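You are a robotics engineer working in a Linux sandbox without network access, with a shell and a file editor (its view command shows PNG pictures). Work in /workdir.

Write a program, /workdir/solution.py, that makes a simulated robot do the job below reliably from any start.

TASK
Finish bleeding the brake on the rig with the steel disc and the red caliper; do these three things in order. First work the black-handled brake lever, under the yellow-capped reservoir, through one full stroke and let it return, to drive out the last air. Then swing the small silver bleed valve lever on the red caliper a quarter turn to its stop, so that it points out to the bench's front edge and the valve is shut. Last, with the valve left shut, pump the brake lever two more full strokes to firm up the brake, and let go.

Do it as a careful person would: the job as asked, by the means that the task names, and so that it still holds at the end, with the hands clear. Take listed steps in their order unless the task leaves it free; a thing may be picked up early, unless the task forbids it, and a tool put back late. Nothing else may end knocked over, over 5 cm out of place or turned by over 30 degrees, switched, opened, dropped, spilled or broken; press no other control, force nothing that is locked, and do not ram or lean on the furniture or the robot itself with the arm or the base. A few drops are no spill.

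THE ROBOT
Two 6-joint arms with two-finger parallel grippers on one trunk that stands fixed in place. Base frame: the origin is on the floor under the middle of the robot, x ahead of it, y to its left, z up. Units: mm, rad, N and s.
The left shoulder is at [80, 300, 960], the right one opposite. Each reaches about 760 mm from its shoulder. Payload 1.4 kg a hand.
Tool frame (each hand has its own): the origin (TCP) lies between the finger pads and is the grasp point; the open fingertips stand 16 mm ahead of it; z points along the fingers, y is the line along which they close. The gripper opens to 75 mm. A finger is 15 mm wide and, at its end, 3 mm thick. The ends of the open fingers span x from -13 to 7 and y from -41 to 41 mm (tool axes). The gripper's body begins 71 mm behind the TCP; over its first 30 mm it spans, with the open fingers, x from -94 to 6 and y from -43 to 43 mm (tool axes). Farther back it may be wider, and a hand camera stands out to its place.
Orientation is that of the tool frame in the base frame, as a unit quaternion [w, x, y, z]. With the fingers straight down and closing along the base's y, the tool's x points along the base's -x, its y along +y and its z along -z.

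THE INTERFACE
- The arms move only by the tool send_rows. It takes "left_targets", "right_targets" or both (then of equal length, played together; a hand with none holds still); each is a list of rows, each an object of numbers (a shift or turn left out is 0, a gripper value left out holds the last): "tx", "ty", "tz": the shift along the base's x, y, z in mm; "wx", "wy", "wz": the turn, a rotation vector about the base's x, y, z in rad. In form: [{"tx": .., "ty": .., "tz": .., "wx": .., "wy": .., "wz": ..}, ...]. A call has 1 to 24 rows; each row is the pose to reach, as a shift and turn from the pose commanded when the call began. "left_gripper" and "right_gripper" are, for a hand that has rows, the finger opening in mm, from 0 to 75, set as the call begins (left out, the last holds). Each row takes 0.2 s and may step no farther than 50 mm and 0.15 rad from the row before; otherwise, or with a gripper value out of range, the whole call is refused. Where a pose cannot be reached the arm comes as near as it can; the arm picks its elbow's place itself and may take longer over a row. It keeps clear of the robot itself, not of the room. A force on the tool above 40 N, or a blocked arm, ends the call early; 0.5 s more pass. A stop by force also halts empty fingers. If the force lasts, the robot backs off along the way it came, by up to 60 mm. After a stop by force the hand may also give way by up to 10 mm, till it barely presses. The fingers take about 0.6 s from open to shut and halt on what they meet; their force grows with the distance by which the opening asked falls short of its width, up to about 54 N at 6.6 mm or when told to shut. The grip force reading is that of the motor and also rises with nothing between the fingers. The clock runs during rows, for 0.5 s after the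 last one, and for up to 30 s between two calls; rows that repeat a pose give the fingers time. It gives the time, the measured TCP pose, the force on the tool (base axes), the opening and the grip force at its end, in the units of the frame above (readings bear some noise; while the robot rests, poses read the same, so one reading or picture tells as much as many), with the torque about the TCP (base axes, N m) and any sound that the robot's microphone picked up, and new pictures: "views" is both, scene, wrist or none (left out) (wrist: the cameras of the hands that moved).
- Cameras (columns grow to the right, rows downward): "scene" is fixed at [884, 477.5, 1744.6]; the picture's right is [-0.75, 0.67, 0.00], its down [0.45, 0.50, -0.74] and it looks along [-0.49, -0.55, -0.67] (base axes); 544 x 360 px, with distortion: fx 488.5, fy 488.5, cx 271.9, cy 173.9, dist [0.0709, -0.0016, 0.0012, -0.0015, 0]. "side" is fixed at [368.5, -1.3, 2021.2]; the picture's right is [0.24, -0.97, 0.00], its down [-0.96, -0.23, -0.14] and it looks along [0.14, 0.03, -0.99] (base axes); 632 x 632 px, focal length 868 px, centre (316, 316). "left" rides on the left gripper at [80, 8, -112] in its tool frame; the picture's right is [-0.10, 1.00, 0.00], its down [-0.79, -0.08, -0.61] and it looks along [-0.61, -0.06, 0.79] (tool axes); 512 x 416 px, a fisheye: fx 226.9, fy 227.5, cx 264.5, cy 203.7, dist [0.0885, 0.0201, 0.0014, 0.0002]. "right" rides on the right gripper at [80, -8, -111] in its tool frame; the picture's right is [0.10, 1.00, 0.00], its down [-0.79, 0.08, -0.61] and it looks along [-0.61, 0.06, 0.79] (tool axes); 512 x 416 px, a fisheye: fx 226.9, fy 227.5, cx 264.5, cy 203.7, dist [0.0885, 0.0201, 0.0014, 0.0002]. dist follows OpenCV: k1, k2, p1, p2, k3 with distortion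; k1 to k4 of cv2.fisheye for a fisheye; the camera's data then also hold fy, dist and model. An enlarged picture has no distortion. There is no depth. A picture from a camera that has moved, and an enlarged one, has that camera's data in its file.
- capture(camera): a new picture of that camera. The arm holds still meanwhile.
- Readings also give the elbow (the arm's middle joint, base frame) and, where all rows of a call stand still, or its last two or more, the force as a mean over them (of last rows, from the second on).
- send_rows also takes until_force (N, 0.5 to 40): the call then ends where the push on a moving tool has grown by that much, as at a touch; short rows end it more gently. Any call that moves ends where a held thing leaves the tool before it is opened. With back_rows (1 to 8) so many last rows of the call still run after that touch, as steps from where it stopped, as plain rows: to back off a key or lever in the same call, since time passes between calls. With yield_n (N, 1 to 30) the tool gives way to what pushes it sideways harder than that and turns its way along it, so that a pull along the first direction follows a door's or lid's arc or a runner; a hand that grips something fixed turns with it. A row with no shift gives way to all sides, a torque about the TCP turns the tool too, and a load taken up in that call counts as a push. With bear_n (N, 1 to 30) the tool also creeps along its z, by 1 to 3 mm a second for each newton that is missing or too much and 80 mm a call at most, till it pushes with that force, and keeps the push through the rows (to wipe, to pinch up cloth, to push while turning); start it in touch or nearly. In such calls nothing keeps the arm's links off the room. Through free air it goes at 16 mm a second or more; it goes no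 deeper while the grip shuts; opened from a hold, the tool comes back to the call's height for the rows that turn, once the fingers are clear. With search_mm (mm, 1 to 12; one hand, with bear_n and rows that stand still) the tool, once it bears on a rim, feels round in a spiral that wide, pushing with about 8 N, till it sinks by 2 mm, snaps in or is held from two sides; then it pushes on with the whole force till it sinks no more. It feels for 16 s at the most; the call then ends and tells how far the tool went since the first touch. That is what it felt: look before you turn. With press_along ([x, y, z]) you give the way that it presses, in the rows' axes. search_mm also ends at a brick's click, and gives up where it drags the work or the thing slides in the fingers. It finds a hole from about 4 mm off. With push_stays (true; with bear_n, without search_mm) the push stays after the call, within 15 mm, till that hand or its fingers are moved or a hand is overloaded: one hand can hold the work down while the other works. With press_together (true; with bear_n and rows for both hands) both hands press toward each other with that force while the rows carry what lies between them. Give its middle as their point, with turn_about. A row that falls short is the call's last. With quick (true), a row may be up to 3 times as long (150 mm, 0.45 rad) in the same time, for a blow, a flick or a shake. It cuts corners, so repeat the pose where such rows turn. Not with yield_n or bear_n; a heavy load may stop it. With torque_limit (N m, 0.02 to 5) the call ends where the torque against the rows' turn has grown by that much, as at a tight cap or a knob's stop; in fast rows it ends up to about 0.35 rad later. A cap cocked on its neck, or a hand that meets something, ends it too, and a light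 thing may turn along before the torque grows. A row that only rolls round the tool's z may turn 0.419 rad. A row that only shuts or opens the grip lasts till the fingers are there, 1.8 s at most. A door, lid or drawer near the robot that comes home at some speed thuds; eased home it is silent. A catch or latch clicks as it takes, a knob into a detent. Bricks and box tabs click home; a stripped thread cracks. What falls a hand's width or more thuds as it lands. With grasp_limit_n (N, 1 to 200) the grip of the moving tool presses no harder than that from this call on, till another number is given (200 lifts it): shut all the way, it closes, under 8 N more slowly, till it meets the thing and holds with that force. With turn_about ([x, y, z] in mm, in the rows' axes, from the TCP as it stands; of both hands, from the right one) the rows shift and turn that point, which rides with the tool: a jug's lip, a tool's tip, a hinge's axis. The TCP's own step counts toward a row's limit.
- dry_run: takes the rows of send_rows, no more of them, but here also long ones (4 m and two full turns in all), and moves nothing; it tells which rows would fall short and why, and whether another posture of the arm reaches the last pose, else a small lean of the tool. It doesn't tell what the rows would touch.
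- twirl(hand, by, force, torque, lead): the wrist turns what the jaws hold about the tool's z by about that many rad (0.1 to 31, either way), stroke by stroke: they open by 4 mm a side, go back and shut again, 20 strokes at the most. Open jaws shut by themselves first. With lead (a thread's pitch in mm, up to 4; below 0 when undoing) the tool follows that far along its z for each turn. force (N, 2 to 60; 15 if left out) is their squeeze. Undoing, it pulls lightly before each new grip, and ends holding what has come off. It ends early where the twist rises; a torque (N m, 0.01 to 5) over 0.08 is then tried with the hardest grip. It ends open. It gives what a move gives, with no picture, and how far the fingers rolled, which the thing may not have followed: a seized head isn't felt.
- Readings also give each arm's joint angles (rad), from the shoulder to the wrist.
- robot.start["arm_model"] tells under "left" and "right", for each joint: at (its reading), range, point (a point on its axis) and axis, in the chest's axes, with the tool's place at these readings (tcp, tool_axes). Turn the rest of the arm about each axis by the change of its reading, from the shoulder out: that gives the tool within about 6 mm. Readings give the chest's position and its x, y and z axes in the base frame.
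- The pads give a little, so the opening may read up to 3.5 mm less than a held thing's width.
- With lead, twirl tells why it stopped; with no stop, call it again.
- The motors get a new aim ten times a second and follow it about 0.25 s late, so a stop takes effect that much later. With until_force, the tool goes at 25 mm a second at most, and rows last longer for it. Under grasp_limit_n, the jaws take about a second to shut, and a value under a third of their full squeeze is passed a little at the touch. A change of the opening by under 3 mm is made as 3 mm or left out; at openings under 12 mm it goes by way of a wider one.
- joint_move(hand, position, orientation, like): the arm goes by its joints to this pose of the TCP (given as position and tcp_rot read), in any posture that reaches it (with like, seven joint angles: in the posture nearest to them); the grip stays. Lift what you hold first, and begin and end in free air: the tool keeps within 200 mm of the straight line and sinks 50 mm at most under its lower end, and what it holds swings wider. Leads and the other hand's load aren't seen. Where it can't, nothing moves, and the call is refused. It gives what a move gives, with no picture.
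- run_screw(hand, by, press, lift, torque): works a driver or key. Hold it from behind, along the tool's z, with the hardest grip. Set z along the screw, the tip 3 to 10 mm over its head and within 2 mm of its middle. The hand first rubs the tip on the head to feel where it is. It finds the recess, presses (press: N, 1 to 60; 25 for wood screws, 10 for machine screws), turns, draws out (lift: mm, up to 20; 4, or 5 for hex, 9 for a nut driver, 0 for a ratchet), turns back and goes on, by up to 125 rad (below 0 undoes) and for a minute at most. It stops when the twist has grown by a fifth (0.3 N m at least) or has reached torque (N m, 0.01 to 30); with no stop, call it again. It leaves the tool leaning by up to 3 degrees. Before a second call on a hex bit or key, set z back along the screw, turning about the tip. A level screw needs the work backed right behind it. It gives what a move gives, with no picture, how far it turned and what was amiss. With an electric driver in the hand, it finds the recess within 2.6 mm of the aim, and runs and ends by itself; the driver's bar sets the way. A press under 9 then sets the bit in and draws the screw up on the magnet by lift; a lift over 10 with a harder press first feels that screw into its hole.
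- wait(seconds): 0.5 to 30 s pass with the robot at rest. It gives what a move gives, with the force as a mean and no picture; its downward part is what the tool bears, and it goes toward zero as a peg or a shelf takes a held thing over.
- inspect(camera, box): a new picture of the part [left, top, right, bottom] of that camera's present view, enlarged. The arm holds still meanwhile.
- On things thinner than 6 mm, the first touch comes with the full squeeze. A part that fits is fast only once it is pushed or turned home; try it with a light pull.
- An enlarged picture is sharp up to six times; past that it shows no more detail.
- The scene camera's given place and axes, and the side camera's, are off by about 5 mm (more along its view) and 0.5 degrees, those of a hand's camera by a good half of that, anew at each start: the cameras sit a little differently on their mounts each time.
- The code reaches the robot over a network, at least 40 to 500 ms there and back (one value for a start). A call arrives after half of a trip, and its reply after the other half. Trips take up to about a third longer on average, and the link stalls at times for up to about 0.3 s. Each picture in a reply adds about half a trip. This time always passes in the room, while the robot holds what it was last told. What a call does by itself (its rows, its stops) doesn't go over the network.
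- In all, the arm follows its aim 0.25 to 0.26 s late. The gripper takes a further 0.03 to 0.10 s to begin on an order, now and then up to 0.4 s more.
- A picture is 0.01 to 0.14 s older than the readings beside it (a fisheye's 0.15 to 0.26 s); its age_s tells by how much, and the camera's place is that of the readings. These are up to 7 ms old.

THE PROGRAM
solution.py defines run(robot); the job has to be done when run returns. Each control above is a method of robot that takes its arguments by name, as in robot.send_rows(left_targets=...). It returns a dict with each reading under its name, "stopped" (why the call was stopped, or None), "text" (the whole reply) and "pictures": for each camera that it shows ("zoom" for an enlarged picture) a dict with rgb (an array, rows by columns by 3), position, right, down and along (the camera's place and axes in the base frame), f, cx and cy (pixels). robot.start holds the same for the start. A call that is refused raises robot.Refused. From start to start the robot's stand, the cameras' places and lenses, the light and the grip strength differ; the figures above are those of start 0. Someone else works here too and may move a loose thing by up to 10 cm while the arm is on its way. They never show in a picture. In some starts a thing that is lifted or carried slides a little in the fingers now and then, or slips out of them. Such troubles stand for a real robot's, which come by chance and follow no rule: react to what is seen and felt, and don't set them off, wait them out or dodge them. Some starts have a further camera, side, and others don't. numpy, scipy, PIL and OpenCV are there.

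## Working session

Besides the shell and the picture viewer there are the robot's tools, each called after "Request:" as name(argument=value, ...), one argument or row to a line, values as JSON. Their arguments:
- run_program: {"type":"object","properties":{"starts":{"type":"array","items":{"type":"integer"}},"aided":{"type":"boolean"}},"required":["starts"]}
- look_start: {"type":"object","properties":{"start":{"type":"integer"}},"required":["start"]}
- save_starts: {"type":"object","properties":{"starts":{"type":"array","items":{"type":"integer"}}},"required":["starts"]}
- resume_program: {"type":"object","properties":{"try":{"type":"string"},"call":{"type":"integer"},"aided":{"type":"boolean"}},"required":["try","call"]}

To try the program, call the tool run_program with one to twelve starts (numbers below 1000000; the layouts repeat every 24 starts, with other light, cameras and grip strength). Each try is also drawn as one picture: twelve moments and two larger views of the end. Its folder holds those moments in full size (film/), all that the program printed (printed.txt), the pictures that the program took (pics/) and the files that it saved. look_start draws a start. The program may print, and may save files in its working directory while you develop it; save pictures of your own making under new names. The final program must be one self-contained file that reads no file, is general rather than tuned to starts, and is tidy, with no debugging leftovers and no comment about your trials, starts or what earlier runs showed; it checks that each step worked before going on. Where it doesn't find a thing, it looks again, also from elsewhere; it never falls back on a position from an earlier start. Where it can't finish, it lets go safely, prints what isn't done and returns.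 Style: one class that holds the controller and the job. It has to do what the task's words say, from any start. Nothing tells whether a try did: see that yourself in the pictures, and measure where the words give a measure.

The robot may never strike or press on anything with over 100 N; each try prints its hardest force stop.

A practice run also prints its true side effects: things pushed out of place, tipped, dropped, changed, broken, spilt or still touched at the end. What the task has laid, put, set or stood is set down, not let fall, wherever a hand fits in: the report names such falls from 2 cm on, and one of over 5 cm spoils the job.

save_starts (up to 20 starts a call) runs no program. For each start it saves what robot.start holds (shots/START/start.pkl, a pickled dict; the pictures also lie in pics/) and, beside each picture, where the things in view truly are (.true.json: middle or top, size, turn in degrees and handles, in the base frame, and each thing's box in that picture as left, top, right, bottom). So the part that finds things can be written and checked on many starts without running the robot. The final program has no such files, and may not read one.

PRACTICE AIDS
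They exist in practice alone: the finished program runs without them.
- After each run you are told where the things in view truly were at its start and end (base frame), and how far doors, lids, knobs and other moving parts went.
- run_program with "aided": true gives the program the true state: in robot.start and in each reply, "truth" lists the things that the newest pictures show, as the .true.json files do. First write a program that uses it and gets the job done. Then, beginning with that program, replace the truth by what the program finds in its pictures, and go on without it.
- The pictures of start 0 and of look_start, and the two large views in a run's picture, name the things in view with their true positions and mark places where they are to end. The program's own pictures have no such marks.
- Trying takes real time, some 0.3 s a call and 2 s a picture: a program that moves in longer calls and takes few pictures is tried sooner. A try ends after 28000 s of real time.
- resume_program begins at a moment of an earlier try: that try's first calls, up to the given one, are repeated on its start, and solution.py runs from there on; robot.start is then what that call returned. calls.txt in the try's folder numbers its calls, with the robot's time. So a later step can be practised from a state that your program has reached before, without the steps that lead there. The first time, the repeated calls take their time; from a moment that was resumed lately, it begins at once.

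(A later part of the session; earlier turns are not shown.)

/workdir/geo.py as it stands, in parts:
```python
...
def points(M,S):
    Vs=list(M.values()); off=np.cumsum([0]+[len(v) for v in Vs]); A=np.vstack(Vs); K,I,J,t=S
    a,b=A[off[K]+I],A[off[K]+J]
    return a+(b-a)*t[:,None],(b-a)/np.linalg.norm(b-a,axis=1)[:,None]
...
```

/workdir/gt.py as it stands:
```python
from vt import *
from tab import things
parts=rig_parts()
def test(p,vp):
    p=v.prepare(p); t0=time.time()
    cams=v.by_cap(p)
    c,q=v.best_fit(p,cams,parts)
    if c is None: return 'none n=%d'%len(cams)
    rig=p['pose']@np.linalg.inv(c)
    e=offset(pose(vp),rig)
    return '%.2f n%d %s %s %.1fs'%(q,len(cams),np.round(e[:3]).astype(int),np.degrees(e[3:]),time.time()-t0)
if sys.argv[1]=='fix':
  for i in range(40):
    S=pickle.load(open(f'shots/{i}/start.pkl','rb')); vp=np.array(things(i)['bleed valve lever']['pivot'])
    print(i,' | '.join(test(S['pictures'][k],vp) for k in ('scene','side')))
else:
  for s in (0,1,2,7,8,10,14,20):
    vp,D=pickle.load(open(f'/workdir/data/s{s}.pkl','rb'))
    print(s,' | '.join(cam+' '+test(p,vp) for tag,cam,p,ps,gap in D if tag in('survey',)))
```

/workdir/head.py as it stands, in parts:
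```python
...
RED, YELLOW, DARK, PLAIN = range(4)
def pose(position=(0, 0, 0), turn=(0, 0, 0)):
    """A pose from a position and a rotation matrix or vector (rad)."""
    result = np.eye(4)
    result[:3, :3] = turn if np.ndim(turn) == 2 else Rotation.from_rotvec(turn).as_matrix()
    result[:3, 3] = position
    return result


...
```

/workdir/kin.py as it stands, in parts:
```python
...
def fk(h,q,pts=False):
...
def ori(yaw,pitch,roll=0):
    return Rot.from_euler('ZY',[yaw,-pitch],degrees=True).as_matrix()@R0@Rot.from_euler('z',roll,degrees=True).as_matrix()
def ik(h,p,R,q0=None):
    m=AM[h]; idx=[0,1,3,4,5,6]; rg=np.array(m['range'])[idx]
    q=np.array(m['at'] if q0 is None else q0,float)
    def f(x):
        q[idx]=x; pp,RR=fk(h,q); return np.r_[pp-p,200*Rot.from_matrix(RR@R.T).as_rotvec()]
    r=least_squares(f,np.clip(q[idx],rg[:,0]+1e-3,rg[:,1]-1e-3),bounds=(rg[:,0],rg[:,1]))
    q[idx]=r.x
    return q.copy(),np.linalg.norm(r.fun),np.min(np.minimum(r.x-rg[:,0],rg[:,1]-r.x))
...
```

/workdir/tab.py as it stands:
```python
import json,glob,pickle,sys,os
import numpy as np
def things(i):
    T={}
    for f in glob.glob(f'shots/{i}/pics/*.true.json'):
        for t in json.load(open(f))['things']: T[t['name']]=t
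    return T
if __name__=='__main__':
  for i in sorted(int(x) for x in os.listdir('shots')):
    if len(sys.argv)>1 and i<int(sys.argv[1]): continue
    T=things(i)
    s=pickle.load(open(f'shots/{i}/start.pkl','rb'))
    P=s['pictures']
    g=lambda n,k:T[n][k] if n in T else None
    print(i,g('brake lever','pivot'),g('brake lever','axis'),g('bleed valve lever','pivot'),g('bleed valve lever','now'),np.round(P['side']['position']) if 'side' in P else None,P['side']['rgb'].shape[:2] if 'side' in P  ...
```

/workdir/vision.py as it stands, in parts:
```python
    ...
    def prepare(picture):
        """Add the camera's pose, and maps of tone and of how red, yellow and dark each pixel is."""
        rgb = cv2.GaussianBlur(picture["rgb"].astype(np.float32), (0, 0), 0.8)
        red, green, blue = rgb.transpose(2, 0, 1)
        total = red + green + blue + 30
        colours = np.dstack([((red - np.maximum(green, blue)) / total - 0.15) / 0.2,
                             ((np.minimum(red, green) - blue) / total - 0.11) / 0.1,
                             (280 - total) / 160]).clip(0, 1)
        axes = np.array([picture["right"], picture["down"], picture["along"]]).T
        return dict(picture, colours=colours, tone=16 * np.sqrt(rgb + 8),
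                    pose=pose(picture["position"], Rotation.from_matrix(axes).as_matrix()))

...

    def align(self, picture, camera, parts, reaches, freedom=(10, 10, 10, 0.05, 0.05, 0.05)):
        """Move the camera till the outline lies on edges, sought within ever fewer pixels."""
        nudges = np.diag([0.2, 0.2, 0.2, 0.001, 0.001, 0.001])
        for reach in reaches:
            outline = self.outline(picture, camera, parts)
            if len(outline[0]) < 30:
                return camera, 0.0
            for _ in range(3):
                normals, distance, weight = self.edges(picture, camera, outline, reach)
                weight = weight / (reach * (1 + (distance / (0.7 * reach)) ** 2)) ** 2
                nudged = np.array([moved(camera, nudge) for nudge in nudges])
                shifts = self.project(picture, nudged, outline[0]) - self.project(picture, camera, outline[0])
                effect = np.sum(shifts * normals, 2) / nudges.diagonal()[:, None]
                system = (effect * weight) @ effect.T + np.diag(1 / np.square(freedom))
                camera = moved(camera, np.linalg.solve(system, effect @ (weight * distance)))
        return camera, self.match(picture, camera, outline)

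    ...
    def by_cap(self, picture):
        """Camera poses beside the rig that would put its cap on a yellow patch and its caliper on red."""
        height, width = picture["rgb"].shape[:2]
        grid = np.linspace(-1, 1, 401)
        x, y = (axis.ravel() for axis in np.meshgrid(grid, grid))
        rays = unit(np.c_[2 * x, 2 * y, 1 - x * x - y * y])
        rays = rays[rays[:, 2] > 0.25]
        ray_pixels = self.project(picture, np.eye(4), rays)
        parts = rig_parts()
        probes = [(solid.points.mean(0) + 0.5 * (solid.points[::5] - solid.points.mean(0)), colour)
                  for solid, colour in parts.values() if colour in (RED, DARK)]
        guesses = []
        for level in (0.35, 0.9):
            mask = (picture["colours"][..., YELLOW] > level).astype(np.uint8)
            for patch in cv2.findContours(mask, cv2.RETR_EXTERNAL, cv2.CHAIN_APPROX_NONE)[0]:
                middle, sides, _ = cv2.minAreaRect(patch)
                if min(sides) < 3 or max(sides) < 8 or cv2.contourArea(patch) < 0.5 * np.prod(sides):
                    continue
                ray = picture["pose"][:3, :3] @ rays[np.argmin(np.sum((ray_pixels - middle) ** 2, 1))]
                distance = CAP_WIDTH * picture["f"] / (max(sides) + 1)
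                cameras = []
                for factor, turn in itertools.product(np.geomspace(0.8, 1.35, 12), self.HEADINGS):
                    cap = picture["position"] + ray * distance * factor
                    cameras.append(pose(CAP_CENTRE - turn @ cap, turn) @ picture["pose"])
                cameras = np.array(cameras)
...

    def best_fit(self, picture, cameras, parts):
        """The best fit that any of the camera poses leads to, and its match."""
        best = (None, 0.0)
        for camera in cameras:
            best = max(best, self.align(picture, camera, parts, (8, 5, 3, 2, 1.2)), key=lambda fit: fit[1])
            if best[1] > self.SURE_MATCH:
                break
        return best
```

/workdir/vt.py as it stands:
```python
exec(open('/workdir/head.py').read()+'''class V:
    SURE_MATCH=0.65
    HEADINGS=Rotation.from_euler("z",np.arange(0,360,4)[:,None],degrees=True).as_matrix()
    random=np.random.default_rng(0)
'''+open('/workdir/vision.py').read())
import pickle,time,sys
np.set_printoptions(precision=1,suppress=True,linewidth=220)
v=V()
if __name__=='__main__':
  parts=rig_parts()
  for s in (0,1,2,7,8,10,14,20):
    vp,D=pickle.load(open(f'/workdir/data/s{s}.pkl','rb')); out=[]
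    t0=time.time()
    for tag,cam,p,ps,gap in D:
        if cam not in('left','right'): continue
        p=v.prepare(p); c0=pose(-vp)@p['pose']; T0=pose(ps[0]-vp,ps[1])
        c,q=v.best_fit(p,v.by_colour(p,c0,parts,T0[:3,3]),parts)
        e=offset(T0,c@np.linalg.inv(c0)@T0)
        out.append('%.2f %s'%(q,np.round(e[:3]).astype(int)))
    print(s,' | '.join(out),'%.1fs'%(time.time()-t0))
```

View /workdir/m.jpg

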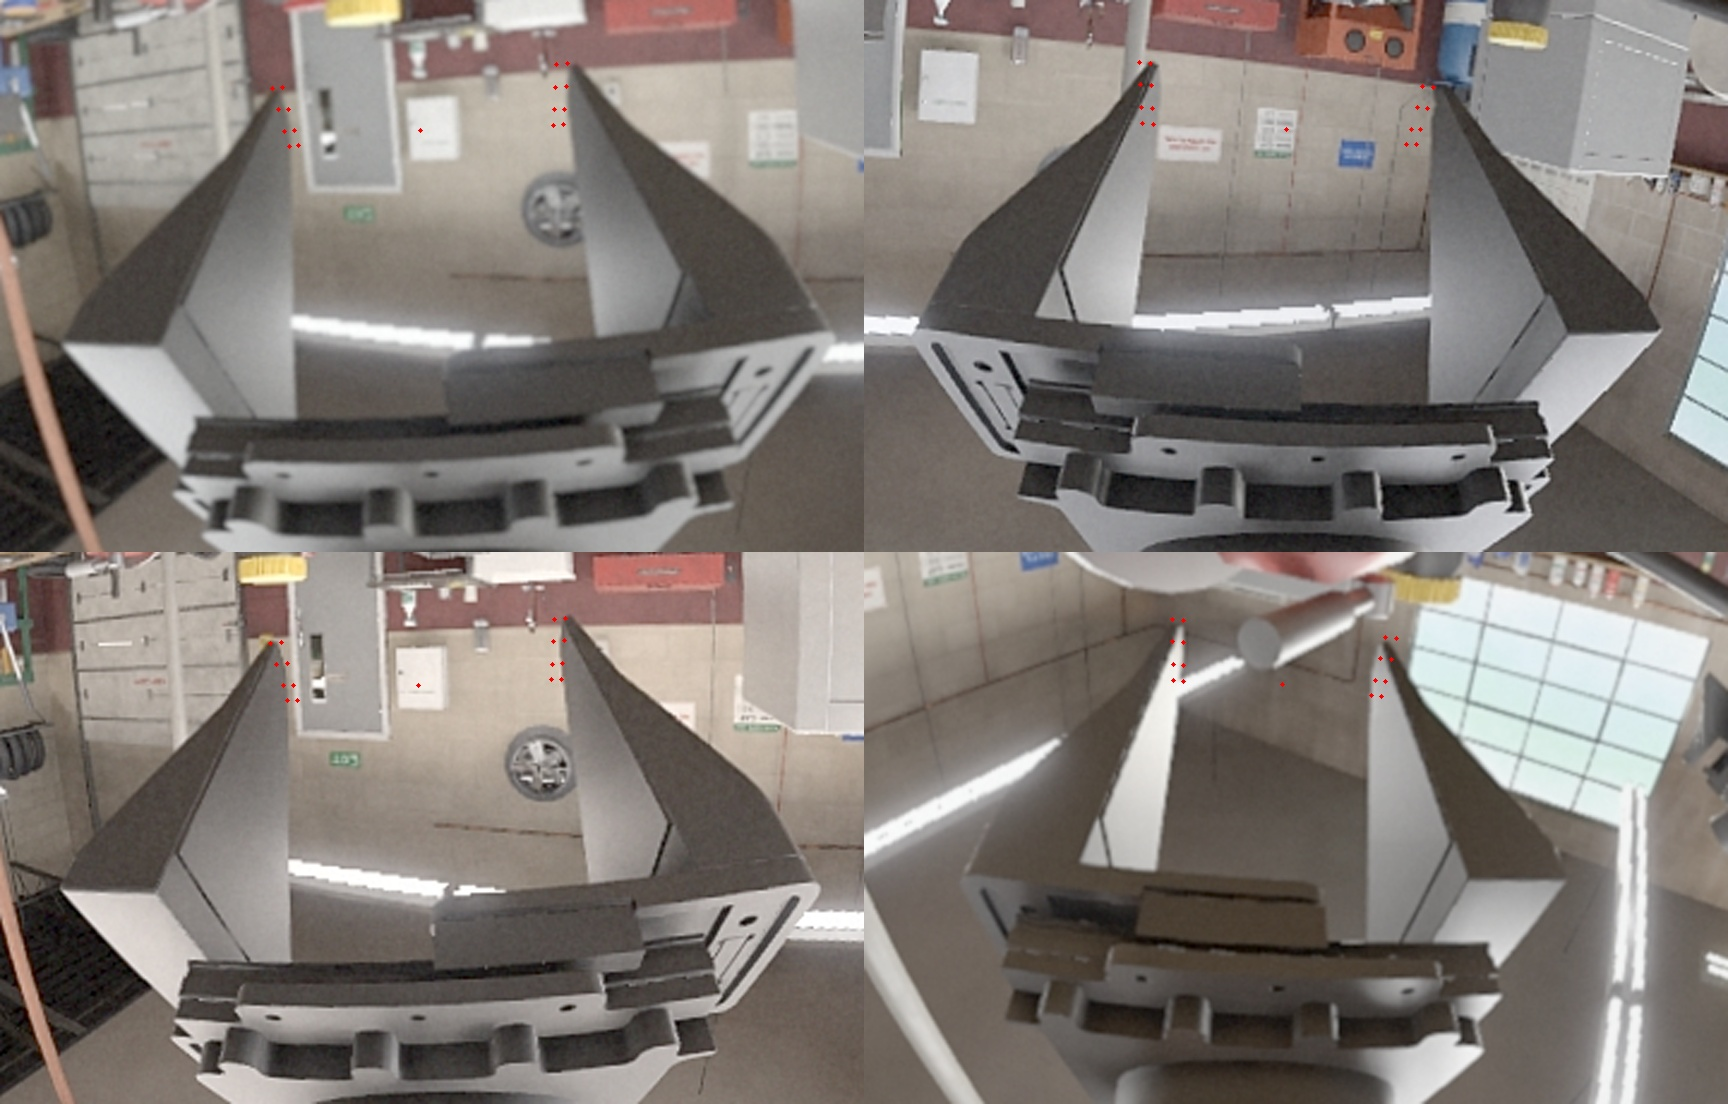

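```bash
cd /workdir && cat runs/005_start16/printed.txt | cut -c1-220 | head -60; ls runs/005_start16; head -30 runs/005_start16/calls.txt | cut -c1-250
```

```text
 t10.9 p [ 481.7  115.3 1084.8] err [-1.9  0.3  5.8] rot [-0.4 -0.5  0.3] F [-0.4 -0.5  1.2] gap 75.0 lever -0.0 valve 90.0 gauge -0.0
 t12.9 p [ 482.1  109.1 1083.5] err [-1.5 -5.9  4.5] rot [-1.3 -0.6 -0.8] F [-2.  -0.9  0.4] gap 21.5 lever -0.0 valve 90.0 gauge -0.0
15 1.1 t13.9 p [ 480.5  106.2 1081. ] err [ 2.5 -2.9 11.9] rot [-1.6 -1.7 -1. ] F [ 3.2 -2.   6.5] gap 21.5 lever 1.1 valve 90.0 gauge -0.0
30 3.3 t15.0 p [ 479.3  106.4 1075.5] err [ 4.9 -2.7 21. ] rot [-1.5 -3.  -0.8] F [ 0.8 -0.1  8.3] gap 21.5 lever 3.3 valve 90.0 gauge -0.0
45 5.9 t16.0 p [ 478.2  106.2 1069.1] err [ 6.2 -2.9 29.4] rot [-1.6 -4.1 -0.6] F [ 2.8 -1.9  9.4] gap 21.5 lever 6.0 valve 90.0 gauge -0.0
60 8.8 t17.0 p [ 477.6  107.2 1061.7] err [ 6.8 -1.9 37.1] rot [-1.8 -5.1 -0.6] F [-1.9  0.   8.4] gap 21.5 lever 9.1 valve 90.0 gauge -0.0
75 11.6 t18.0 p [ 477.4  107.7 1054.5] err [ 6.4 -1.4 45.1] rot [-1.9 -6.  -0.3] F [-4.7  0.5 11.9] gap 21.5 lever 11.9 valve 90.0 gauge -0.0
90 15.2 t19.0 p [ 477.5  107.7 1045.2] err [ 5.2 -1.4 51. ] rot [-1.8 -6.2  0. ] F [-9.4  1.4 13.2] gap 21.2 lever 15.8 valve 90.0 gauge -0.0
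heard thud
105 20.3 t20.0 p [ 478.3  107.5 1032.2] err [ 2.7 -1.6 53.2] rot [-2.  -6.4  0.4] F [-13.1   4.9  13.3] gap 21.2 lever 21.2 valve 90.0 gauge -0.0
120 23.2 t21.0 p [ 479.7  107.8 1024.8] err [-2.3 -1.3 60.6] rot [-1.5 -6.2  0.6] F [-18.9   4.   20.6] gap 21.2 lever 22.0 valve 90.0 gauge -0.0
135 23.8 t22.3 p [ 481.2  109.1 1023.2] err [-5.9  0.  73.5] rot [-0.2 -7.8  1.5] F [-29.9   3.5  23.3] gap 21.5 lever 22.0 valve 90.0 gauge -0.0
STOP stopped in row 2 (left hand): the force on the tool passed its limit at 48 N (the readings are from after the stop); the commanded pose is now the measured one
150 14.0 t23.2 p [ 478.4  109.8 1048.2] err [0. 0. 0.] rot [0. 0. 0.] F [-9.1  1.2  7.7] gap 21.8 lever 14.6 valve 90.0 gauge -0.0
up t24.7 p [ 482.2  109.  1080. ] err [-1.4 -6.  -4. ] rot [-1.2 -0.4 -1. ] F [-9.9  1.8 -0.3] gap 21.5 lever -0.0 valve 90.0 gauge -0.0
left hand out of reach, approached as far as the arm can row 1 (row 1: the arm can't take that pose from this posture; short by 0.0 mm and 0.07 rad)
 t27.9 p [ 434.6  113.7 1111.1] err [  4.   -1.3 -33.9] rot [-0.9  0.3 -1.2] F [ 2.1  0.1 -1.6] gap 75.0 lever -0.0 valve 90.0 gauge -0.0
 t31.7 p [ 566.9 -242.5 1182.9] err [-3.1  0.5 -0.1] rot [-0.2  0.8 -0.6] F [ 0.4  0.8 -0.6] gap 55.0 lever -0.0 valve 90.0 gauge -0.0
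 t33.2 p [ 640.  -206.4 1145.5] err [0.  1.6 7.5] rot [-0.1 -0.3 -0.4] F [-2.5  0.  -0.7] gap 55.0 lever -0.0 valve 90.0 gauge -0.0
 t35.0 p [ 651.7 -185.8 1089.6] err [ 1.7 -2.8 -3.4] rot [-0.2  0.5 -0.2] F [-0.4 -1.5 -1. ] gap 55.0 lever -0.0 valve 90.0 gauge -0.0
 t37.3 p [ 653.  -185.9 1096.9] err [ 3.  -2.9  3.9] rot [-0.4 -1.4 -0.3] F [ 3.4 -1.   1.4] gap 0.0 lever -0.0 valve 89.8 gauge -0.0
15 79.0 t38.6 p [ 637.3 -185.4 1085.3] err [ 2.3 -1.7 -7.7] rot [-0.4  0.9 -0.3] F [ 7.1 -1.4  2.4] gap 0.0 lever -0.0 valve 89.8 gauge -0.0
30 65.2 t39.8 p [ 622.1 -180.3 1089.1] err [ 1.7 -1.9 -3.9] rot [-0.3  0.5 -0.1] F [11.2 -1.6  2.8] gap 0.0 lever -0.0 valve 89.8 gauge -0.0
45 52.2 t41.0 p [ 609.7 -172.  1089.4] err [ 2.2 -2.3 -3.6] rot [-0.   0.6 -0.3] F [ 9.2 -1.1  1.6] gap 0.0 lever -0.0 valve 89.8 gauge -0.0
60 38.9 t42.2 p [ 599.2 -161.  1089.7] err [ 2.4 -2.5 -3.3] rot [-0.2  0.3  0.1] F [ 8.8 -0.3  2.6] gap 0.0 lever -0.0 valve 89.8 gauge -0.0
75 25.2 t43.5 p [ 592.2 -147.2 1089.5] err [ 3.  -2.3 -3.5] rot [-0.4  0.5  0. ] F [5.6 0.9 0.8] gap 0.0 lever -0.0 valve 89.8 gauge -0.0
90 10.2 t44.6 p [ 587.2 -131.3 1089.2] err [ 2.2 -1.4 -3.8] rot [-0.9  0.7 -0.3] F [ 2.4 -0.3  0.2] gap 0.0 lever -0.0 valve 89.8 gauge -0.0
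105 -3.7 t46.1 p [ 583.5 -115.7 1095.6] err [-1.4 -1.5  2.6] rot [-0.2  0.1  0.1] F [ 0.4 -1.   0.3] gap 0.0 lever -0.0 valve 89.8 gauge -0.0
120 -16.6 t47.3 p [ 588.4 -101.6 1096.4] err [ 0.2 -2.6  3.4] rot [-0.2 -0.2 -0.1] F [ 0.2 -0.1  0.4] gap 0.0 lever -0.0 valve 89.8 gauge -0.0
135 -30.1 t48.5 p [ 594.7  -87.9 1096.2] err [-0.  -2.9  3.2] rot [-0.2 -0.3 -0.1] F [-4.5 -3.3 -2.4] gap 0.0 lever -0.0 valve 89.8 gauge -0.0
150 -44.6 t49.7 p [ 604.9  -75.6 1096.8] err [ 0.4 -2.7  3.8] rot [-0.3 -0.3 -0.1] F [-4.5 -3.7 -1.9] gap 0.0 lever -0.0 valve 89.8 gauge -0.0
165 -59.3 t50.9 p [ 617.6  -65.5 1097.2] err [ 0.5 -1.8  4.2] rot [-0.3 -0.3 -0.2] F [-5.6 -4.  -2. ] gap 0.0 lever -0.0 valve 89.8 gauge -0.0
180 -71.9 t52.1 p [ 630.1  -59.  1096.9] err [-1.3 -1.3  3.9] rot [-0.2 -0.3 -0.1] F [-8.5 -4.6 -2.8] gap 0.0 lever -0.0 valve 89.8 gauge -0.0
195 -85.0 t53.4 p [ 644.2  -53.4 1097.9] err [-2.4  1.5  4.9] rot [-0.2 -0.3 -0.3] F [-6.7 -3.9 -1.5] gap 0.0 lever -0.0 valve 89.8 gauge -0.0
210 -98.6 t54.6 p [ 659.9  -54.3 1098.4] err [-2.1  1.4  5.4] rot [-0.  -0.4 -0.3] F [-8.7 -4.6 -3.3] gap 0.0 lever -0.0 valve 89.8 gauge -0.0
225 -112.7 t55.8 p [ 675.3  -59.5 1098.9] err [-1.5  0.8  5.9] rot [ 0.2 -0.5 -0.4] F [-9.1 -4.5 -1.6] gap 0.0 lever -0.0 valve 89.8 gauge -0.0
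240 -125.7 t57.0 p [ 688.4  -66.5 1099.2] err [-1.7  2.   6.2] rot [ 0.2 -0.5 -0.4] F [-13.3  -6.   -5.2] gap 0.0 lever -0.0 valve 89.8 gauge -0.0
255 -139.5 t58.2 p [ 699.7  -77.6 1099.1] err [-1.5  1.6  6.1] rot [ 0.2 -0.3 -0.3] F [-9.9 -4.2 -3.1] gap 0.0 lever -0.0 valve 89.8 gauge -0.0
270 -152.8 t59.5 p [ 706.9  -90.8 1100.2] err [-2.5  1.7  7.2] rot [ 0.2 -0.5 -0.4] F [-5.9 -2.5 -1.8] gap 0.0 lever -0.0 valve 89.8 gauge -0.0
285 -166.8 t60.7 p [ 712.8 -105.3 1100. ] err [-1.5  1.9  7. ] rot [ 0.1 -0.5 -0.2] F [3.7 2.6 2.1] gap 0.0 lever -0.0 valve 89.8 gauge -0.0
300 -178.9 t61.9 p [ 716.8 -118.7 1088. ] err [ 1.4  4.1 -5. ] rot [-0.3  0.5 -0.2] F [6.6 3.5 2. ] gap 0.0 lever -0.0 valve 89.8 gauge -0.0
 t63.0 p [ 716.9 -118.4 1088.3] err [0.1 0.3 0.3] rot [ 0.   0.1 -0. ] F [-4.8 -0.6 -1.9] gap 0.0 lever -0.0 valve 89.8 gauge -0.0
 t65.2 p [ 716.9 -118.4 1089.6] err [0.1 0.3 1.6] rot [ 0.   0.1 -0. ] F [-5.3 -2.1 -3.1] gap 55.2 lever -0.0 valve 89.8 gauge -0.0
 t68.6 p [ 421.7 -280.6 1179.9] err [ 1.7 -0.6 -0.1] rot [-0.1 -0.  -0.4] F [-2.6  1.3 -5. ] gap 55.2 lever -0.0 valve 89.8 gauge -0.0
 t72.9 p [ 485.1  112.9 1058.9] err [  1.5  -2.1 -20.1] rot [-1.7 -1.2 -0.7] F [-0.2 -0.7  2.1] gap 75.0 lever -0.0 valve 89.8 gauge -0.0
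 t75.1 p [ 485.4  108.6 1056.8] err [  1.8  -6.4 -22.2] rot [-2.2 -0.9 -1.6] F [-1.1  0.1  0.5] gap 19.5 lever -0.0 valve 89.8 gauge -0.0
15 3.5 t76.2 p [ 485.1  107.3 1047.8] err [ 3.8 -1.3  5.4] rot [-2.3 -3.9 -1.4] F [-2.4  1.5  9.9] gap 19.5 lever 3.4 valve 89.8 gauge -0.0
30 6.5 t77.2 p [ 485.1  107.3 1039.8] err [ 6.5 -1.3 12.2] rot [-2.3 -4.9 -1.5] F [-5.1  1.2 10.5] gap 19.5 lever 7.1 valve 89.8 gauge -0.0
45 9.7 t78.2 p [ 485.5  107.3 1031.6] err [ 8.4 -1.3 19. ] rot [-2.2 -5.9 -1.3] F [-5.8  0.9 11.9] gap 19.5 lever 10.7 valve 89.8 gauge -0.0
60 13.2 t79.2 p [ 486.8  107.4 1022.5] err [10.  -1.2 25. ] rot [-2.3 -7.3 -1.1] F [-7.1  2.7 11.5] gap 19.5 lever 14.7 valve 89.8 gauge -0.0
75 16.7 t80.2 p [ 488.5  107.3 1013.4] err [10.6 -1.3 31. ] rot [-2.3 -7.8 -0.6] F [-12.7   5.2  12.6] gap 19.5 lever 18.8 valve 89.8 gauge -0.0
heard thud
90 19.6 t81.2 p [ 490.8  107.6 1006.1] err [10.4 -1.  38.8] rot [-2.5 -8.5 -0.2] F [-17.5   5.   16.7] gap 19.5 lever 22.0 valve 89.8 gauge -0.0
105 21.7 t82.2 p [ 493.3  107.6 1000.8] err [ 9.8 -1.  48.4] rot [ -2.3 -10.1   0.7] F [-21.7   5.8  19.2] gap 19.5 lever 22.0 valve 89.8 gauge -0.0
STOP stopped in row 2 (left hand): the force on the tool passed its limit at 42 N (the readings are from after the stop); the commanded pose is now the measured one
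120 8.3 t83.4 p [ 495.4  109.7 1034.9] err [0. 0. 0.] rot [0. 0. 0.] F [-11.1   3.1   7.3] gap 19.5 lever 10.2 valve 89.8 gauge -0.0
up t85.0 p [ 483.3  108.9 1055.6] err [ -0.3  -6.1 -28.4] rot [-1.4  3.6 -0.8] F [-8.7  1.3 -0.1] gap 19.5 lever -0.0 valve 89.8 gauge -0.0
15 4.9 t86.0 p [ 482.8  107.1 1044.6] err [ 1.5 -1.5  2.2] rot [-1.5  0.3 -0.8] F [-3.6  0.9 10.4] gap 19.5 lever 4.4 valve 89.8 gauge -0.0
30 9.0 t87.0 p [ 483.1  107.4 1033.9] err [ 4.  -1.2  6.4] rot [-1.6 -0.6 -0.7] F [-5.6  1.4 10.8] gap 19.5 lever 9.2 valve 89.8 gauge -0.0
45 12.3 t88.0 p [ 484.3  106.8 1025.2] err [ 6.1 -1.8 12.8] rot [-1.6 -1.2 -0.6] F [-8.1  2.8 12.3] gap 19.5 lever 12.9 valve 89.8 gauge -0.0
calls.txt
film
film.png
pics
printed.txt
solution.py
1 3.3 s send_rows
2 6.6 s send_rows
3 8.5 s send_rows
4 10.9 s send_rows
5 12.9 s send_rows
6 13.9 s send_rows
7 15.0 s send_rows
8 16.0 s send_rows
9 17.0 s send_rows
10 18.0 s send_rows
11 19.0 s send_rows
12 20.0 s send_rows
13 21.0 s send_rows
14 22.3 s send_rows
15 23.2 s send_rows
16 24.7 s send_rows
17 26.7 s send_rows
18 27.9 s send_rows
19 29.8 s send_rows
20 31.7 s send_rows
21 33.2 s send_rows
22 35.0 s send_rows
23 35.2 s capture
24 37.3 s send_rows
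25 38.6 s send_rows
26 39.8 s send_rows
27 41.0 s send_rows
28 42.2 s send_rows
29 43.5 s send_rows
30 44.6 s send_rows
```

```bash
cd /workdir && cat > comp.py <<'EOF'
from kin import *
np.set_printoptions(precision=2,suppress=True,linewidth=200)
def jac(h,q):
    p,R=fk(h,q); J=[]
    for i in (0,1,3,4,5,6):
        q2=q.copy(); q2[i]+=1e-5; p2,R2=fk(h,q2)
        J.append(np.r_[(p2-p)/1e3,Rot.from_matrix(R2@R.T).as_rotvec()]/1e-5)
    return np.array(J).T
if __name__=='__main__':
  rows=[(3.3,[479.3,106.4,1075.5],[4.9,-2.7,21.],[-1.5,-3.,-0.8],[0.8,-0.1,8.3]),
  (8.8,[477.6,107.2,1061.7],[6.8,-1.9,37.1],[-1.8,-5.1,-0.6],[-1.9,0,8.4]),
  (15.2,[477.5,107.7,1045.2],[5.2,-1.4,51.],[-1.8,-6.2,0],[-9.4,1.4,13.2]),
  (20.3,[478.3,107.5,1032.2],[2.7,-1.6,53.2],[-2,-6.4,.4],[-13.1,4.9,13.3]),
  (23.2,[479.7,107.8,1024.8],[-2.3,-1.3,60.6],[-1.5,-6.2,.6],[-18.9,4,20.6]),
  (23.8,[481.2,109.1,1023.2],[-5.9,0,73.5],[-.2,-7.8,1.5],[-29.9,3.5,23.3])]
  for a,p,e,r,F in rows:
    p=np.array(p); Rc=ori(0,45+.7*min(a,22)); R=Rot.from_rotvec(np.radians(r)).as_matrix()@Rc
    q=ik('left',p,R)[0]; qc=ik('left',p-e,Rc)[0]; J=jac('left',q)
    print(a,'q',q[[0,1,3,4,5,6]],'dq',np.degrees(q-qc)[[0,1,3,4,5,6]],'tau',J[:3].T@F)
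  for K in ([80,80,80,10,10,10],[80,80,80,40,10,10],[80,80,80,20,10,10]):
    C=J@np.diag(1/np.array(K))@J.T; print(K); print(np.vstack([C[:3,:3]*1e3,np.degrees(C[3:,:3])]))
EOF
python3 comp.py
```

```text
3.3 q [0.53 0.19 1.44 0.7  1.95 0.37] dq [-0.12 -1.07 -1.6  -1.   -0.48 -0.88] tau [-0.11 -3.56 -3.35 -1.32  0.29  0.01]
8.8 q [0.55 0.1  1.66 0.47 2.   0.35] dq [-0.04 -2.37 -2.25 -1.25  0.26 -1.41] tau [ 0.37 -3.83 -3.19 -1.05  0.2   0.01]
15.2 q [0.57 0.05 1.85 0.23 2.05 0.32] dq [ 0.38 -3.85 -2.89 -0.09  1.37 -1.42] tau [ 1.22 -6.48 -4.02 -0.89  0.33 -0.04]
20.3 q [0.59 0.04 1.97 0.06 2.09 0.3 ] dq [ 0.71 -4.75 -2.21 -0.03  1.91 -1.11] tau [ 0.47 -6.77 -3.05 -0.41  0.82 -0.2 ]
23.2 q [0.59 0.04 2.   0.01 2.1  0.29] dq [ 1.27 -6.2  -2.54  2.23  2.7  -1.01] tau [  1.95 -10.14  -5.17  -1.16   0.8   -0.16]
23.8 q [ 0.6   0.05  2.02 -0.04  2.14  0.27] dq [ 2.3  -8.   -2.37  2.77  5.34 -1.92] tau [  4.23 -11.83  -4.5   -0.55   0.71  -0.18]
[80, 80, 80, 10, 10, 10]
[[ 2.13  0.26  2.66]
 [ 0.26  5.77 -1.2 ]
 [ 2.66 -1.2   7.91]
 [-0.37  0.85 -0.85]
 [-0.63  0.18 -1.4 ]
 [ 0.26  1.04  0.18]]
[80, 80, 80, 40, 10, 10]
[[ 1.2   0.9   1.17]
 [ 0.9   5.33 -0.17]
 [ 1.17 -0.17  5.52]
 [-0.09  0.66 -0.42]
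 [-0.23 -0.09 -0.77]
 [ 0.26  1.04  0.18]]
[80, 80, 80, 20, 10, 10]
[[ 1.51  0.68  1.67]
 [ 0.68  5.48 -0.51]
 [ 1.67 -0.51  6.32]
 [-0.18  0.73 -0.56]
 [-0.36  0.   -0.98]
 [ 0.26  1.04  0.18]]
```

```bash
cd /workdir && python3 - <<'EOF'
s=open('vision.py').read()
i=s.index('    def best_fit(')
s=s[:i]+'''    def best_fit(self, picture, cameras, parts):
        """The best fit, and its match, that the camera poses or random leaps from their fits lead to."""
        fits = [self.align(picture, camera, parts) for camera in cameras]
        for leap in range(40 if fits else 0):
            fits.sort(key=lambda fit: -fit[1])
            if fits[0][1] > self.SURE_MATCH and leap >= 6:
                break
            camera = fits[0 if leap % 2 else self.random.integers(min(len(fits), 4))][0]
            centre = self.random.choice(list(parts.values()))[0].points.mean(0)
            turn = Rotation.from_rotvec(self.random.normal(0, (0.02, 0.02, 0.06))).as_matrix()
            away = turn @ (camera[:3, 3] - centre) * self.random.lognormal(0, 0.06)
            fits.append(self.align(picture, pose(centre + away, turn @ camera[:3, :3]), parts))
        return max(fits, key=lambda fit: fit[1], default=(None, 0.0))
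'''
s=s.replace("centre = self.random.choice(list(parts.values()))[0].points.mean(0)","centre = parts[self.random.choice([\"cap\", \"caliper\"])][0].points.mean(0)")
s=s.replace("def align(self, picture, camera, parts, reaches, freedom","def align(self, picture, camera, parts, reaches=(8, 5, 3, 2, 1.2), freedom")
s=s.replace("        height, width = picture[\"rgb\"].shape[:2]\n","")
open('vision.py','w').write(s)
EOF
(python3 gt.py hand > g1.txt &  python3 gt.py fix > g2.txt; wait); cat g1.txt g2.txt
```

```text
0 left 0.77 n3 [-13  -6   0] [ 0.1 -0.5 -2. ] 0.4s | right 0.83 n4 [-2  3 -9] [ 1.6  1.7 -0.6] 0.5s
1 left 0.79 n5 [ 7 -1 -4] [-3.5  4.   1. ] 0.7s | right 0.79 n4 [ 7  1 27] [ 1.2 -2.4  0.3] 0.8s
2 left 0.48 n3 [ -15 -582 -153] [ -3.6   1.  123.8] 1.5s | right 0.79 n3 [ 4 -8 -2] [ 0.1  0.8 -1.5] 0.6s
7 left 0.84 n5 [-11  -1 -16] [ 2.4 -1.1 -1.7] 0.7s | right 0.76 n3 [ 3 13 17] [ 0.5 -1.   1.2] 0.5s
8 left 0.80 n3 [ 17   8 -10] [0.7 0.4 1.1] 0.4s | right 0.78 n4 [-4 16  7] [1.9 0.8 1.6] 0.7s
10 left 0.82 n4 [ -4  -5 -25] [ 0.7  1.9 -0.7] 0.7s | right 0.77 n4 [ 7 -7  9] [-0.1 -0.7 -2.1] 0.6s
14 left 0.82 n4 [ -7 -10  14] [-1.4 -0.4 -1.2] 0.6s | right 0.80 n4 [8 4 6] [ 1.2 -0.5 -0.5] 0.6s
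20 left 0.79 n2 [-5  3  5] [ 0.2 -0.9  0.4] 0.4s | right 0.73 n3 [ 3 -1  3] [-4.7 -2.3  1.6] 0.5s
0 0.24 n1 [ -31 -155 -279] [   0.6    1.4 -118.1] 2.2s | 0.89 n4 [ 2  1 -5] [-0.2 -0.2 -0.1] 0.8s
1 0.71 n2 [ 7 -3 -3] [ 0.1 -0.2  0.9] 0.4s | 0.72 n3 [-2 -3 -5] [-0.1  0.3 -0.2] 0.9s
2 0.42 n1 [-1798   242  -280] [  1.4   2.4 -88. ] 1.3s | 0.85 n1 [ 0  3 -1] [-0.1  0.1  0.1] 0.5s
3 0.81 n2 [-4  7  2] [0.  0.1 0.2] 0.4s | 0.88 n2 [-3  7 -3] [ 0.3  0.3 -0. ] 0.8s
4 0.73 n2 [15 16  1] [ 0.3 -0.4  1.2] 0.4s | 0.92 n4 [0 9 5] [ 0.1 -0.1  0. ] 0.8s
5 0.79 n4 [-2 11 -8] [0.3 0.2 0.5] 0.5s | 0.91 n2 [-5  1  6] [ 0.1  0.1 -0.3] 0.6s
6 0.77 n3 [-4 -1 -6] [ 0.   0.3 -0.6] 0.4s | 0.87 n3 [4 1 5] [ 0.  -0.3 -0.1] 0.8s
7 0.74 n2 [-9 13  4] [0.5 0.3 0.4] 0.4s | 0.89 n4 [ 0 -1  1] [-0.4 -0.1  0.1] 0.8s
8 0.74 n3 [  5  -4 -10] [0.  0.2 0.1] 0.4s | 0.89 n3 [-3  1 -1] [ 0.   0.3 -0. ] 0.9s
9 0.82 n3 [1 3 8] [ 0.2 -0.4 -0.2] 0.4s | 0.91 n4 [3 1 2] [ 0.1 -0.2 -0.1] 0.7s
10 0.72 n5 [ -4   9 -10] [0.1 0.4 1. ] 0.6s | 0.89 n1 [7 7 9] [ 0.1 -0.5 -0.2] 0.5s
11 0.82 n4 [  2 -15  -2] [-0.6  0.1 -0.4] 0.5s | 0.89 n2 [6 4 3] [ 0.4 -0.3 -0. ] 0.6s
12 0.85 n1 [10  7  1] [ 0.1 -0.3  0.1] 0.3s | 0.88 n3 [-1  4 -3] [-0.1  0.2 -0. ] 0.6s
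13 0.66 n4 [ 1  8 -1] [-0.2 -0.2 -0.5] 0.4s | 0.93 n2 [0 1 2] [ 0.  -0.   0.3] 0.8s
14 0.75 n2 [ 0  3 -2] [0.2 0.3 0.1] 0.4s | 0.88 n3 [ 5 -8  0] [-0.4 -0.3 -0.1] 0.6s
15 0.69 n3 [-2  8  5] [ 0.4 -0.1 -0.1] 0.4s | 0.90 n2 [ 1  2 -3] [ 0.  -0.1  0.1] 0.5s
16 0.84 n3 [ 8 -7 -7] [-0.7 -0.5  0.2] 0.5s | 0.87 n1 [-1 -1 -6] [ 0.  -0.1 -0.3] 0.5s
17 0.81 n3 [-3  6  0] [ 0.  -0.2  0.2] 0.5s | 0.87 n1 [ 5 -3  5] [-0.1 -0.5 -0.1] 0.5s
18 0.82 n2 [-8 -6 10] [-0.6  0.2  0.1] 0.3s | 0.92 n2 [ 1  1 -3] [ 0.  -0.  -0.1] 0.5s
19 0.81 n2 [-9 -2 -4] [-0.3  0.4 -0.4] 0.3s | 0.91 n3 [ 3 -3 -4] [-0.2 -0.2  0.2] 0.5s
20 0.79 n1 [ 5 -2 -9] [0.  0.2 0.1] 0.3s | 0.89 n1 [-1 -2 -5] [-0.1  0.1  0.1] 0.4s
21 0.65 n2 [ 8 -5 -8] [-0.2  0.2 -2.1] 0.3s | 0.91 n1 [-1 -8  1] [-0.3 -0.1  0. ] 0.5s
22 0.21 n1 [192 -13 464] [ 3.3 -0.6 -8.2] 3.0s | 0.86 n3 [-3  7 -8] [-0.   0.4  0.1] 0.6s
23 0.73 n1 [ 4  1 11] [-0.4  0.  -0. ] 0.3s | 0.84 n4 [3 2 3] [-0.2  0.  -0.1] 0.7s
24 0.88 n3 [4 7 2] [ 0.2 -0.2  0.1] 0.5s | 0.79 n4 [ 0 -5 -3] [-0.5 -0.1 -0.1] 0.8s
25 0.76 n2 [ 0 -2 -2] [ 0.2  0.1 -0.2] 0.5s | 0.90 n1 [ 4 -3 -6] [-0.  -0.1 -0.1] 0.5s
26 0.77 n1 [-4 -7  3] [-0.1 -0.1  0.2] 0.3s | 0.89 n2 [ 4 -2  1] [-0.2 -0.  -0.1] 0.5s
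27 0.84 n2 [-3 12  0] [ 0.5 -0.   0.4] 0.4s | 0.91 n3 [-5 -2 -1] [ 0.   0.  -0.1] 0.7s
28 0.83 n1 [  0 -10   7] [-0.3 -0.7 -0.3] 0.3s | 0.89 n3 [-2  3  0] [ 0.1  0.1 -0.4] 0.7s
29 0.33 n1 [ -65 1805 -309] [  7.3   1.9 -68.9] 1.4s | 0.88 n4 [-2  2  4] [-0.2 -0.   0. ] 0.7s
30 0.75 n3 [ 6 -4 -2] [-0.5  0.3  0.2] 0.5s | 0.92 n3 [ 2 -6  0] [-0.4 -0.2 -0.2] 0.6s
31 0.90 n3 [10  4 -3] [ 0.4 -0.1  0.3] 0.4s | 0.84 n3 [ 3 -4 -5] [-0.2  0.   0. ] 0.6s
32 0.67 n3 [ 1 -5  1] [-0.1 -0.2  1. ] 0.4s | 0.92 n3 [-2  4 -2] [0.1 0.1 0.2] 0.5s
33 0.77 n3 [-6  6 -2] [0.2 0.1 0.6] 0.4s | 0.87 n5 [-4  4  3] [-0.   0.1  0.1] 0.8s
34 0.72 n1 [ 8  4 10] [ 0.4 -0.5  0.4] 0.3s | 0.89 n2 [ 1  4 -1] [ 0.1 -0.1  0.1] 0.5s
35 0.79 n3 [  5  -1 -14] [0.7 0.7 0.7] 0.4s | 0.27 n2 [  418 -1708 -2224] [ 6.8  8.2 92.4] 1.2s
36 0.26 n1 [ -245 -1100 -1226] [ -0.7  -5.6 -35. ] 1.4s | 0.83 n2 [-2  0  0] [ 0.2  0.1 -0.2] 0.6s
37 0.77 n3 [ -5  -6 -10] [-0.2  0.4  0.3] 0.4s | 0.91 n3 [3 4 1] [ 0.1 -0.1  0.3] 0.6s
38 0.83 n1 [-9 -6  4] [ 0.   0.2 -0.6] 0.3s | 0.85 n3 [1 7 0] [ 0.  -0.2  0.3] 0.6s
39 0.68 n2 [-15  12   3] [-0.4  0.1  0.2] 0.4s | 0.89 n3 [-7  1  0] [-0.   0.3  0.1] 0.7s
```

```bash
cd /workdir && python3 -c "
from vt import *
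P=[]
vp,D=pickle.load(open('data/s2.pkl','rb')); P.append([d[2] for d in D if d[0]=='survey'][0])
for i,k in ((35,'side'),(0,'scene'),(2,'scene'),(22,'scene'),(29,'scene'),(36,'scene')):
    P.append(pickle.load(open(f'shots/{i}/start.pkl','rb'))['pictures'][k])
ims=[]
for p in P:
    p=v.prepare(p); im=p['rgb'].copy()
    m=(p['colours'][...,YELLOW]>.35).astype(np.uint8)
    cv2.drawContours(im,cv2.findContours(m,cv2.RETR_EXTERNAL,cv2.CHAIN_APPROX_NONE)[0],-1,(0,0,255),1)
    c=np.zeros((420,520,3),np.uint8); s=min(420/im.shape[0],520/im.shape[1]); im=cv2.resize(im,None,fx=s,fy=s); c[:im.shape[0],:im.shape[1]]=im[:420,:520]; ims.append(c)
ims+= [ims[0]*0]*2
cv2.imwrite('m.jpg',np.vstack([np.hstack(ims[i:i+3]) for i in (0,3,6)])[...,::-1])
"
```

```text
(no output)
```

View /workdir/m.jpg

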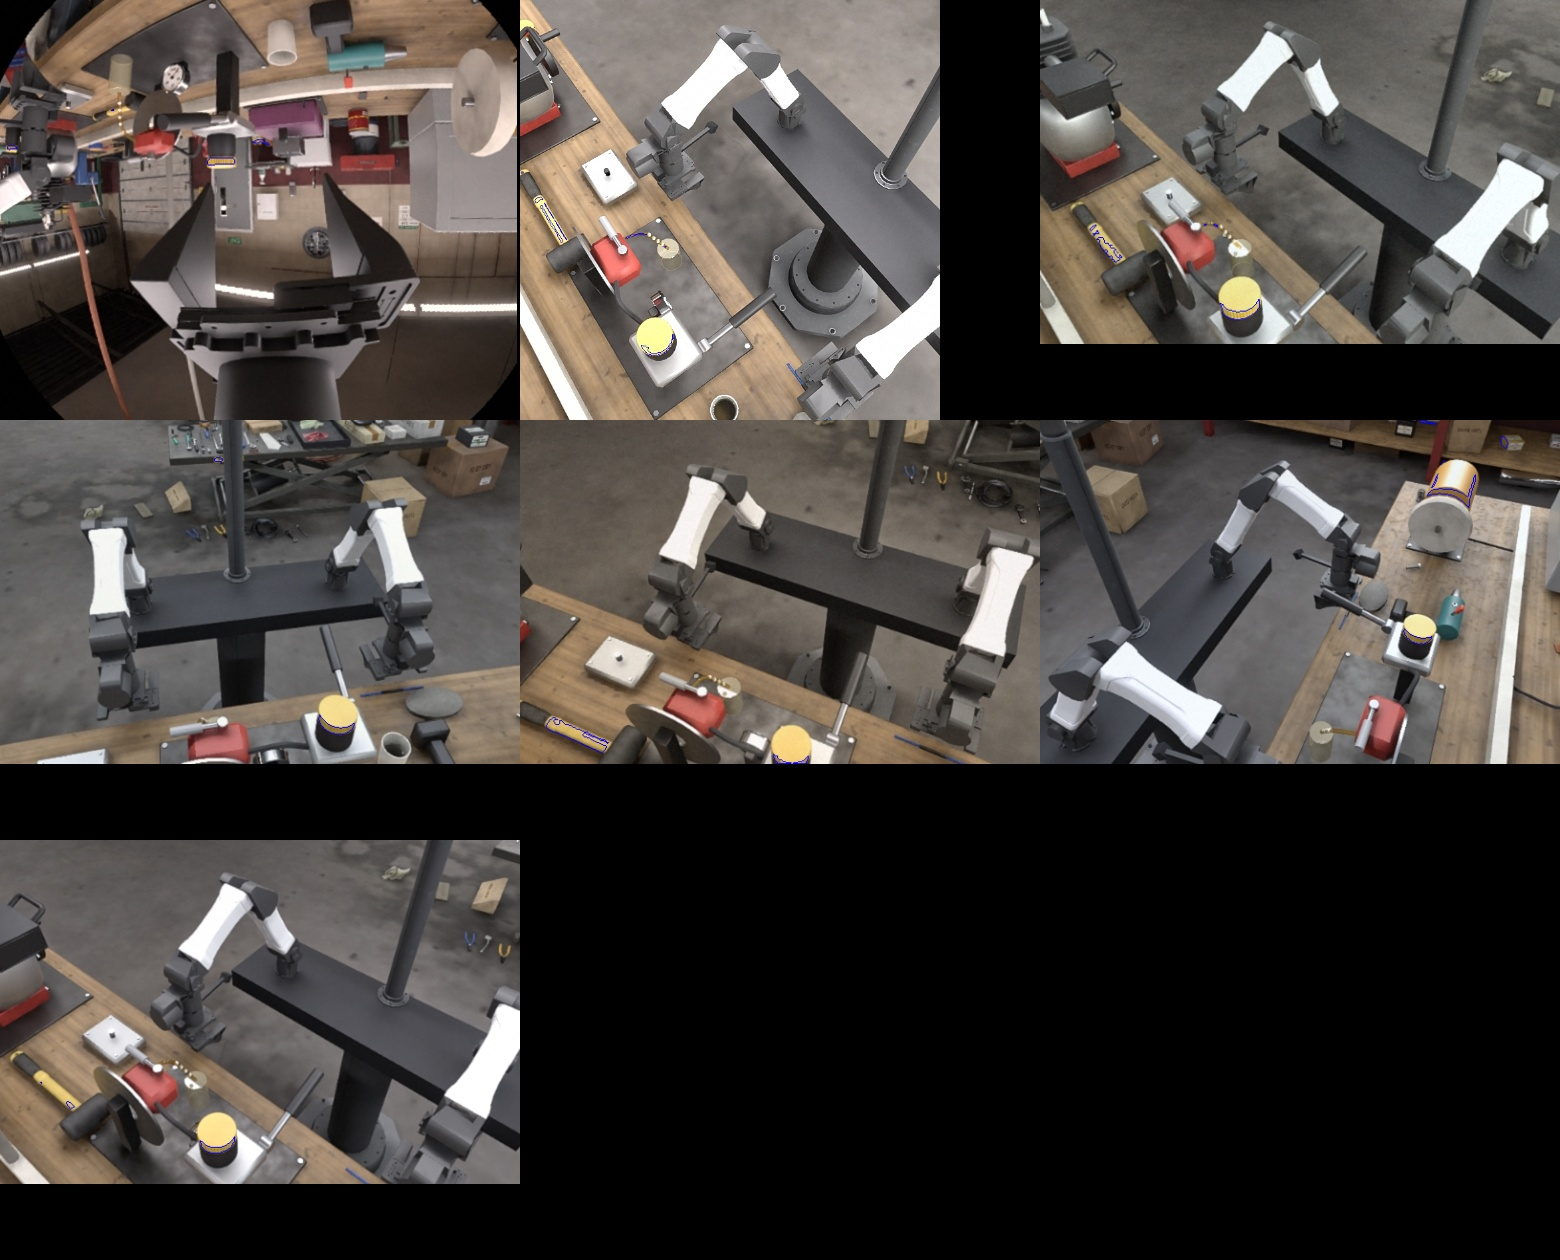

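```bash
cd /workdir && python3 - <<'EOF'
s=open('vision.py').read()
s=s.replace("((np.minimum(red, green) - blue) / total - 0.11) / 0.1,","((np.minimum(red, green) - blue) / np.sqrt(total) - 2.2) / 1.8,")
s=s.replace("for level in (0.35, 0.9):","for level in (0.15, 0.5, 0.95):")
s=s.replace("if min(sides) < 3 or max(sides) < 8 or cv2.contourArea(patch) < 0.5 * np.prod(sides):","if min(sides) < 3 or not 8 < max(sides) < 200:")
open('vision.py','w').write(s)
s=open('vt.py').read()
s=s.replace("np.arange(0,360,4)","np.arange(-48,49,3)")
open('vt.py','w').write(s)
EOF
(python3 gt.py hand > g1.txt &  python3 gt.py fix > g2.txt; wait); cat g1.txt; awk -F'|' '{split($1,a," "); split($2,b," "); if (a[2]<0.68 || b[1]<0.68) print}' g2.txt; python3 vt.py
```

```text
0 left 0.35 n8 [ 36 -24 -12] [ -5.5  -0.4 -30.9] 2.5s | right 0.84 n7 [-2  3 -9] [ 1.6  1.8 -0.6] 1.5s
1 left 0.82 n8 [ 7 -1 -4] [-3.4  3.9  1.1] 0.7s | right 0.79 n8 [ 6  2 27] [ 1.1 -2.5  0.1] 1.1s
2 left 0.82 n6 [ -9 -13  22] [ 1.8 -4.2 -2.4] 0.6s | right 0.80 n8 [ 4 -8 -2] [ 0.1  0.8 -1.5] 0.9s
7 left 0.84 n8 [-11  -1 -16] [ 2.4 -1.1 -1.7] 1.1s | right 0.76 n8 [ 3 13 17] [ 0.5 -1.   1.2] 0.9s
8 left 0.80 n8 [ 17   9 -10] [0.7 0.4 1.3] 0.8s | right 0.78 n8 [-4 16  7] [1.9 0.7 1.6] 1.2s
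10 left 0.83 n8 [ -5  -5 -25] [ 0.7  1.9 -0.8] 0.8s | right 0.76 n8 [ 7 -7  9] [-0.  -0.7 -2.1] 1.0s
14 left 0.82 n7 [ -7 -10  14] [-1.4 -0.4 -1.2] 0.9s | right 0.81 n8 [8 4 6] [ 1.2 -0.5 -0.5] 1.2s
20 left 0.77 n5 [-5  3  5] [ 0.2 -0.8  0.4] 0.5s | right 0.73 n8 [ 3 -1  3] [-4.8 -2.3  1.6] 1.1s
32 0.67 n8 [ 0 -5  1] [-0.1 -0.   1. ] 0.8s | 0.90 n7 [-3  3  2] [-0.1  0.1  0.3] 1.0s
39 0.67 n8 [-8 14 -4] [0.8 0.1 1.6] 0.8s | 0.89 n6 [-7  1  0] [-0.   0.3  0.1] 1.0s
0 0.78 [ 2 -2  2] | 0.84 [ 0 -2  7] | 0.80 [ 4 -1  2] | 0.80 [ 4 -3  1] | 0.85 [ 1 -2  6] | 0.76 [ 2 -1  6] | 0.71 [ 2 -1  6] 5.7s
1 0.81 [-7 -2 13] | 0.79 [ -3   1 -13] | 0.78 [ -8 -11   7] | 0.81 [ -9 -12  11] | 0.82 [ -2   1 -14] | 0.71 [  3  -2 -13] | 0.71 [  5  -1 -12] 5.9s
2 0.83 [ -2   4 -15] | 0.80 [-2  2 -1] | 0.85 [ -3   9 -10] | 0.84 [-4  6 -9] | 0.79 [-2  0  0] | 0.70 [-4 -2  0] | 0.73 [-3 -3  2] 6.3s
7 0.83 [ 0 -2  2] | 0.76 [ -3  -6 -11] | 0.84 [ 3  1 -1] | 0.87 [ 3 -1  0] | 0.79 [ -2  -2 -10] | 0.67 [  4   0 -12] | 0.65 [ 6  3 -8] 6.3s
8 0.80 [-9 -1  3] | 0.79 [-2 -5 -5] | 0.82 [-8 -4  2] | 0.84 [-8 -5  3] | 0.82 [ 0 -3 -3] | 0.70 [ 5  1 -5] | 0.69 [ 6  4 -5] 5.8s
10 0.83 [-5  3 10] | 0.76 [-2 -3 -6] | 0.79 [-4 -2  8] | 0.84 [-5 -4  8] | 0.77 [-2 -5 -5] | 0.69 [ 0 -6 -2] | 0.70 [ 0 -8 -3] 5.7s
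14 0.82 [-2  2 -1] | 0.82 [-6 -4 -1] | 0.82 [-2  2  2] | 0.85 [-2  0  1] | 0.80 [-5 -2 -2] | 0.75 [-1 -6 -3] | 0.73 [ 0 -5 -4] 5.5s
20 0.78 [ 9  0 -3] | 0.74 [-3 -1 -5] | 0.74 [10  7 -5] | 0.77 [ 9  5 -4] | 0.78 [-4 -2 -4] | 0.65 [-5 -6 -3] | 0.68 [-4 -6 -4] 7.8s
```

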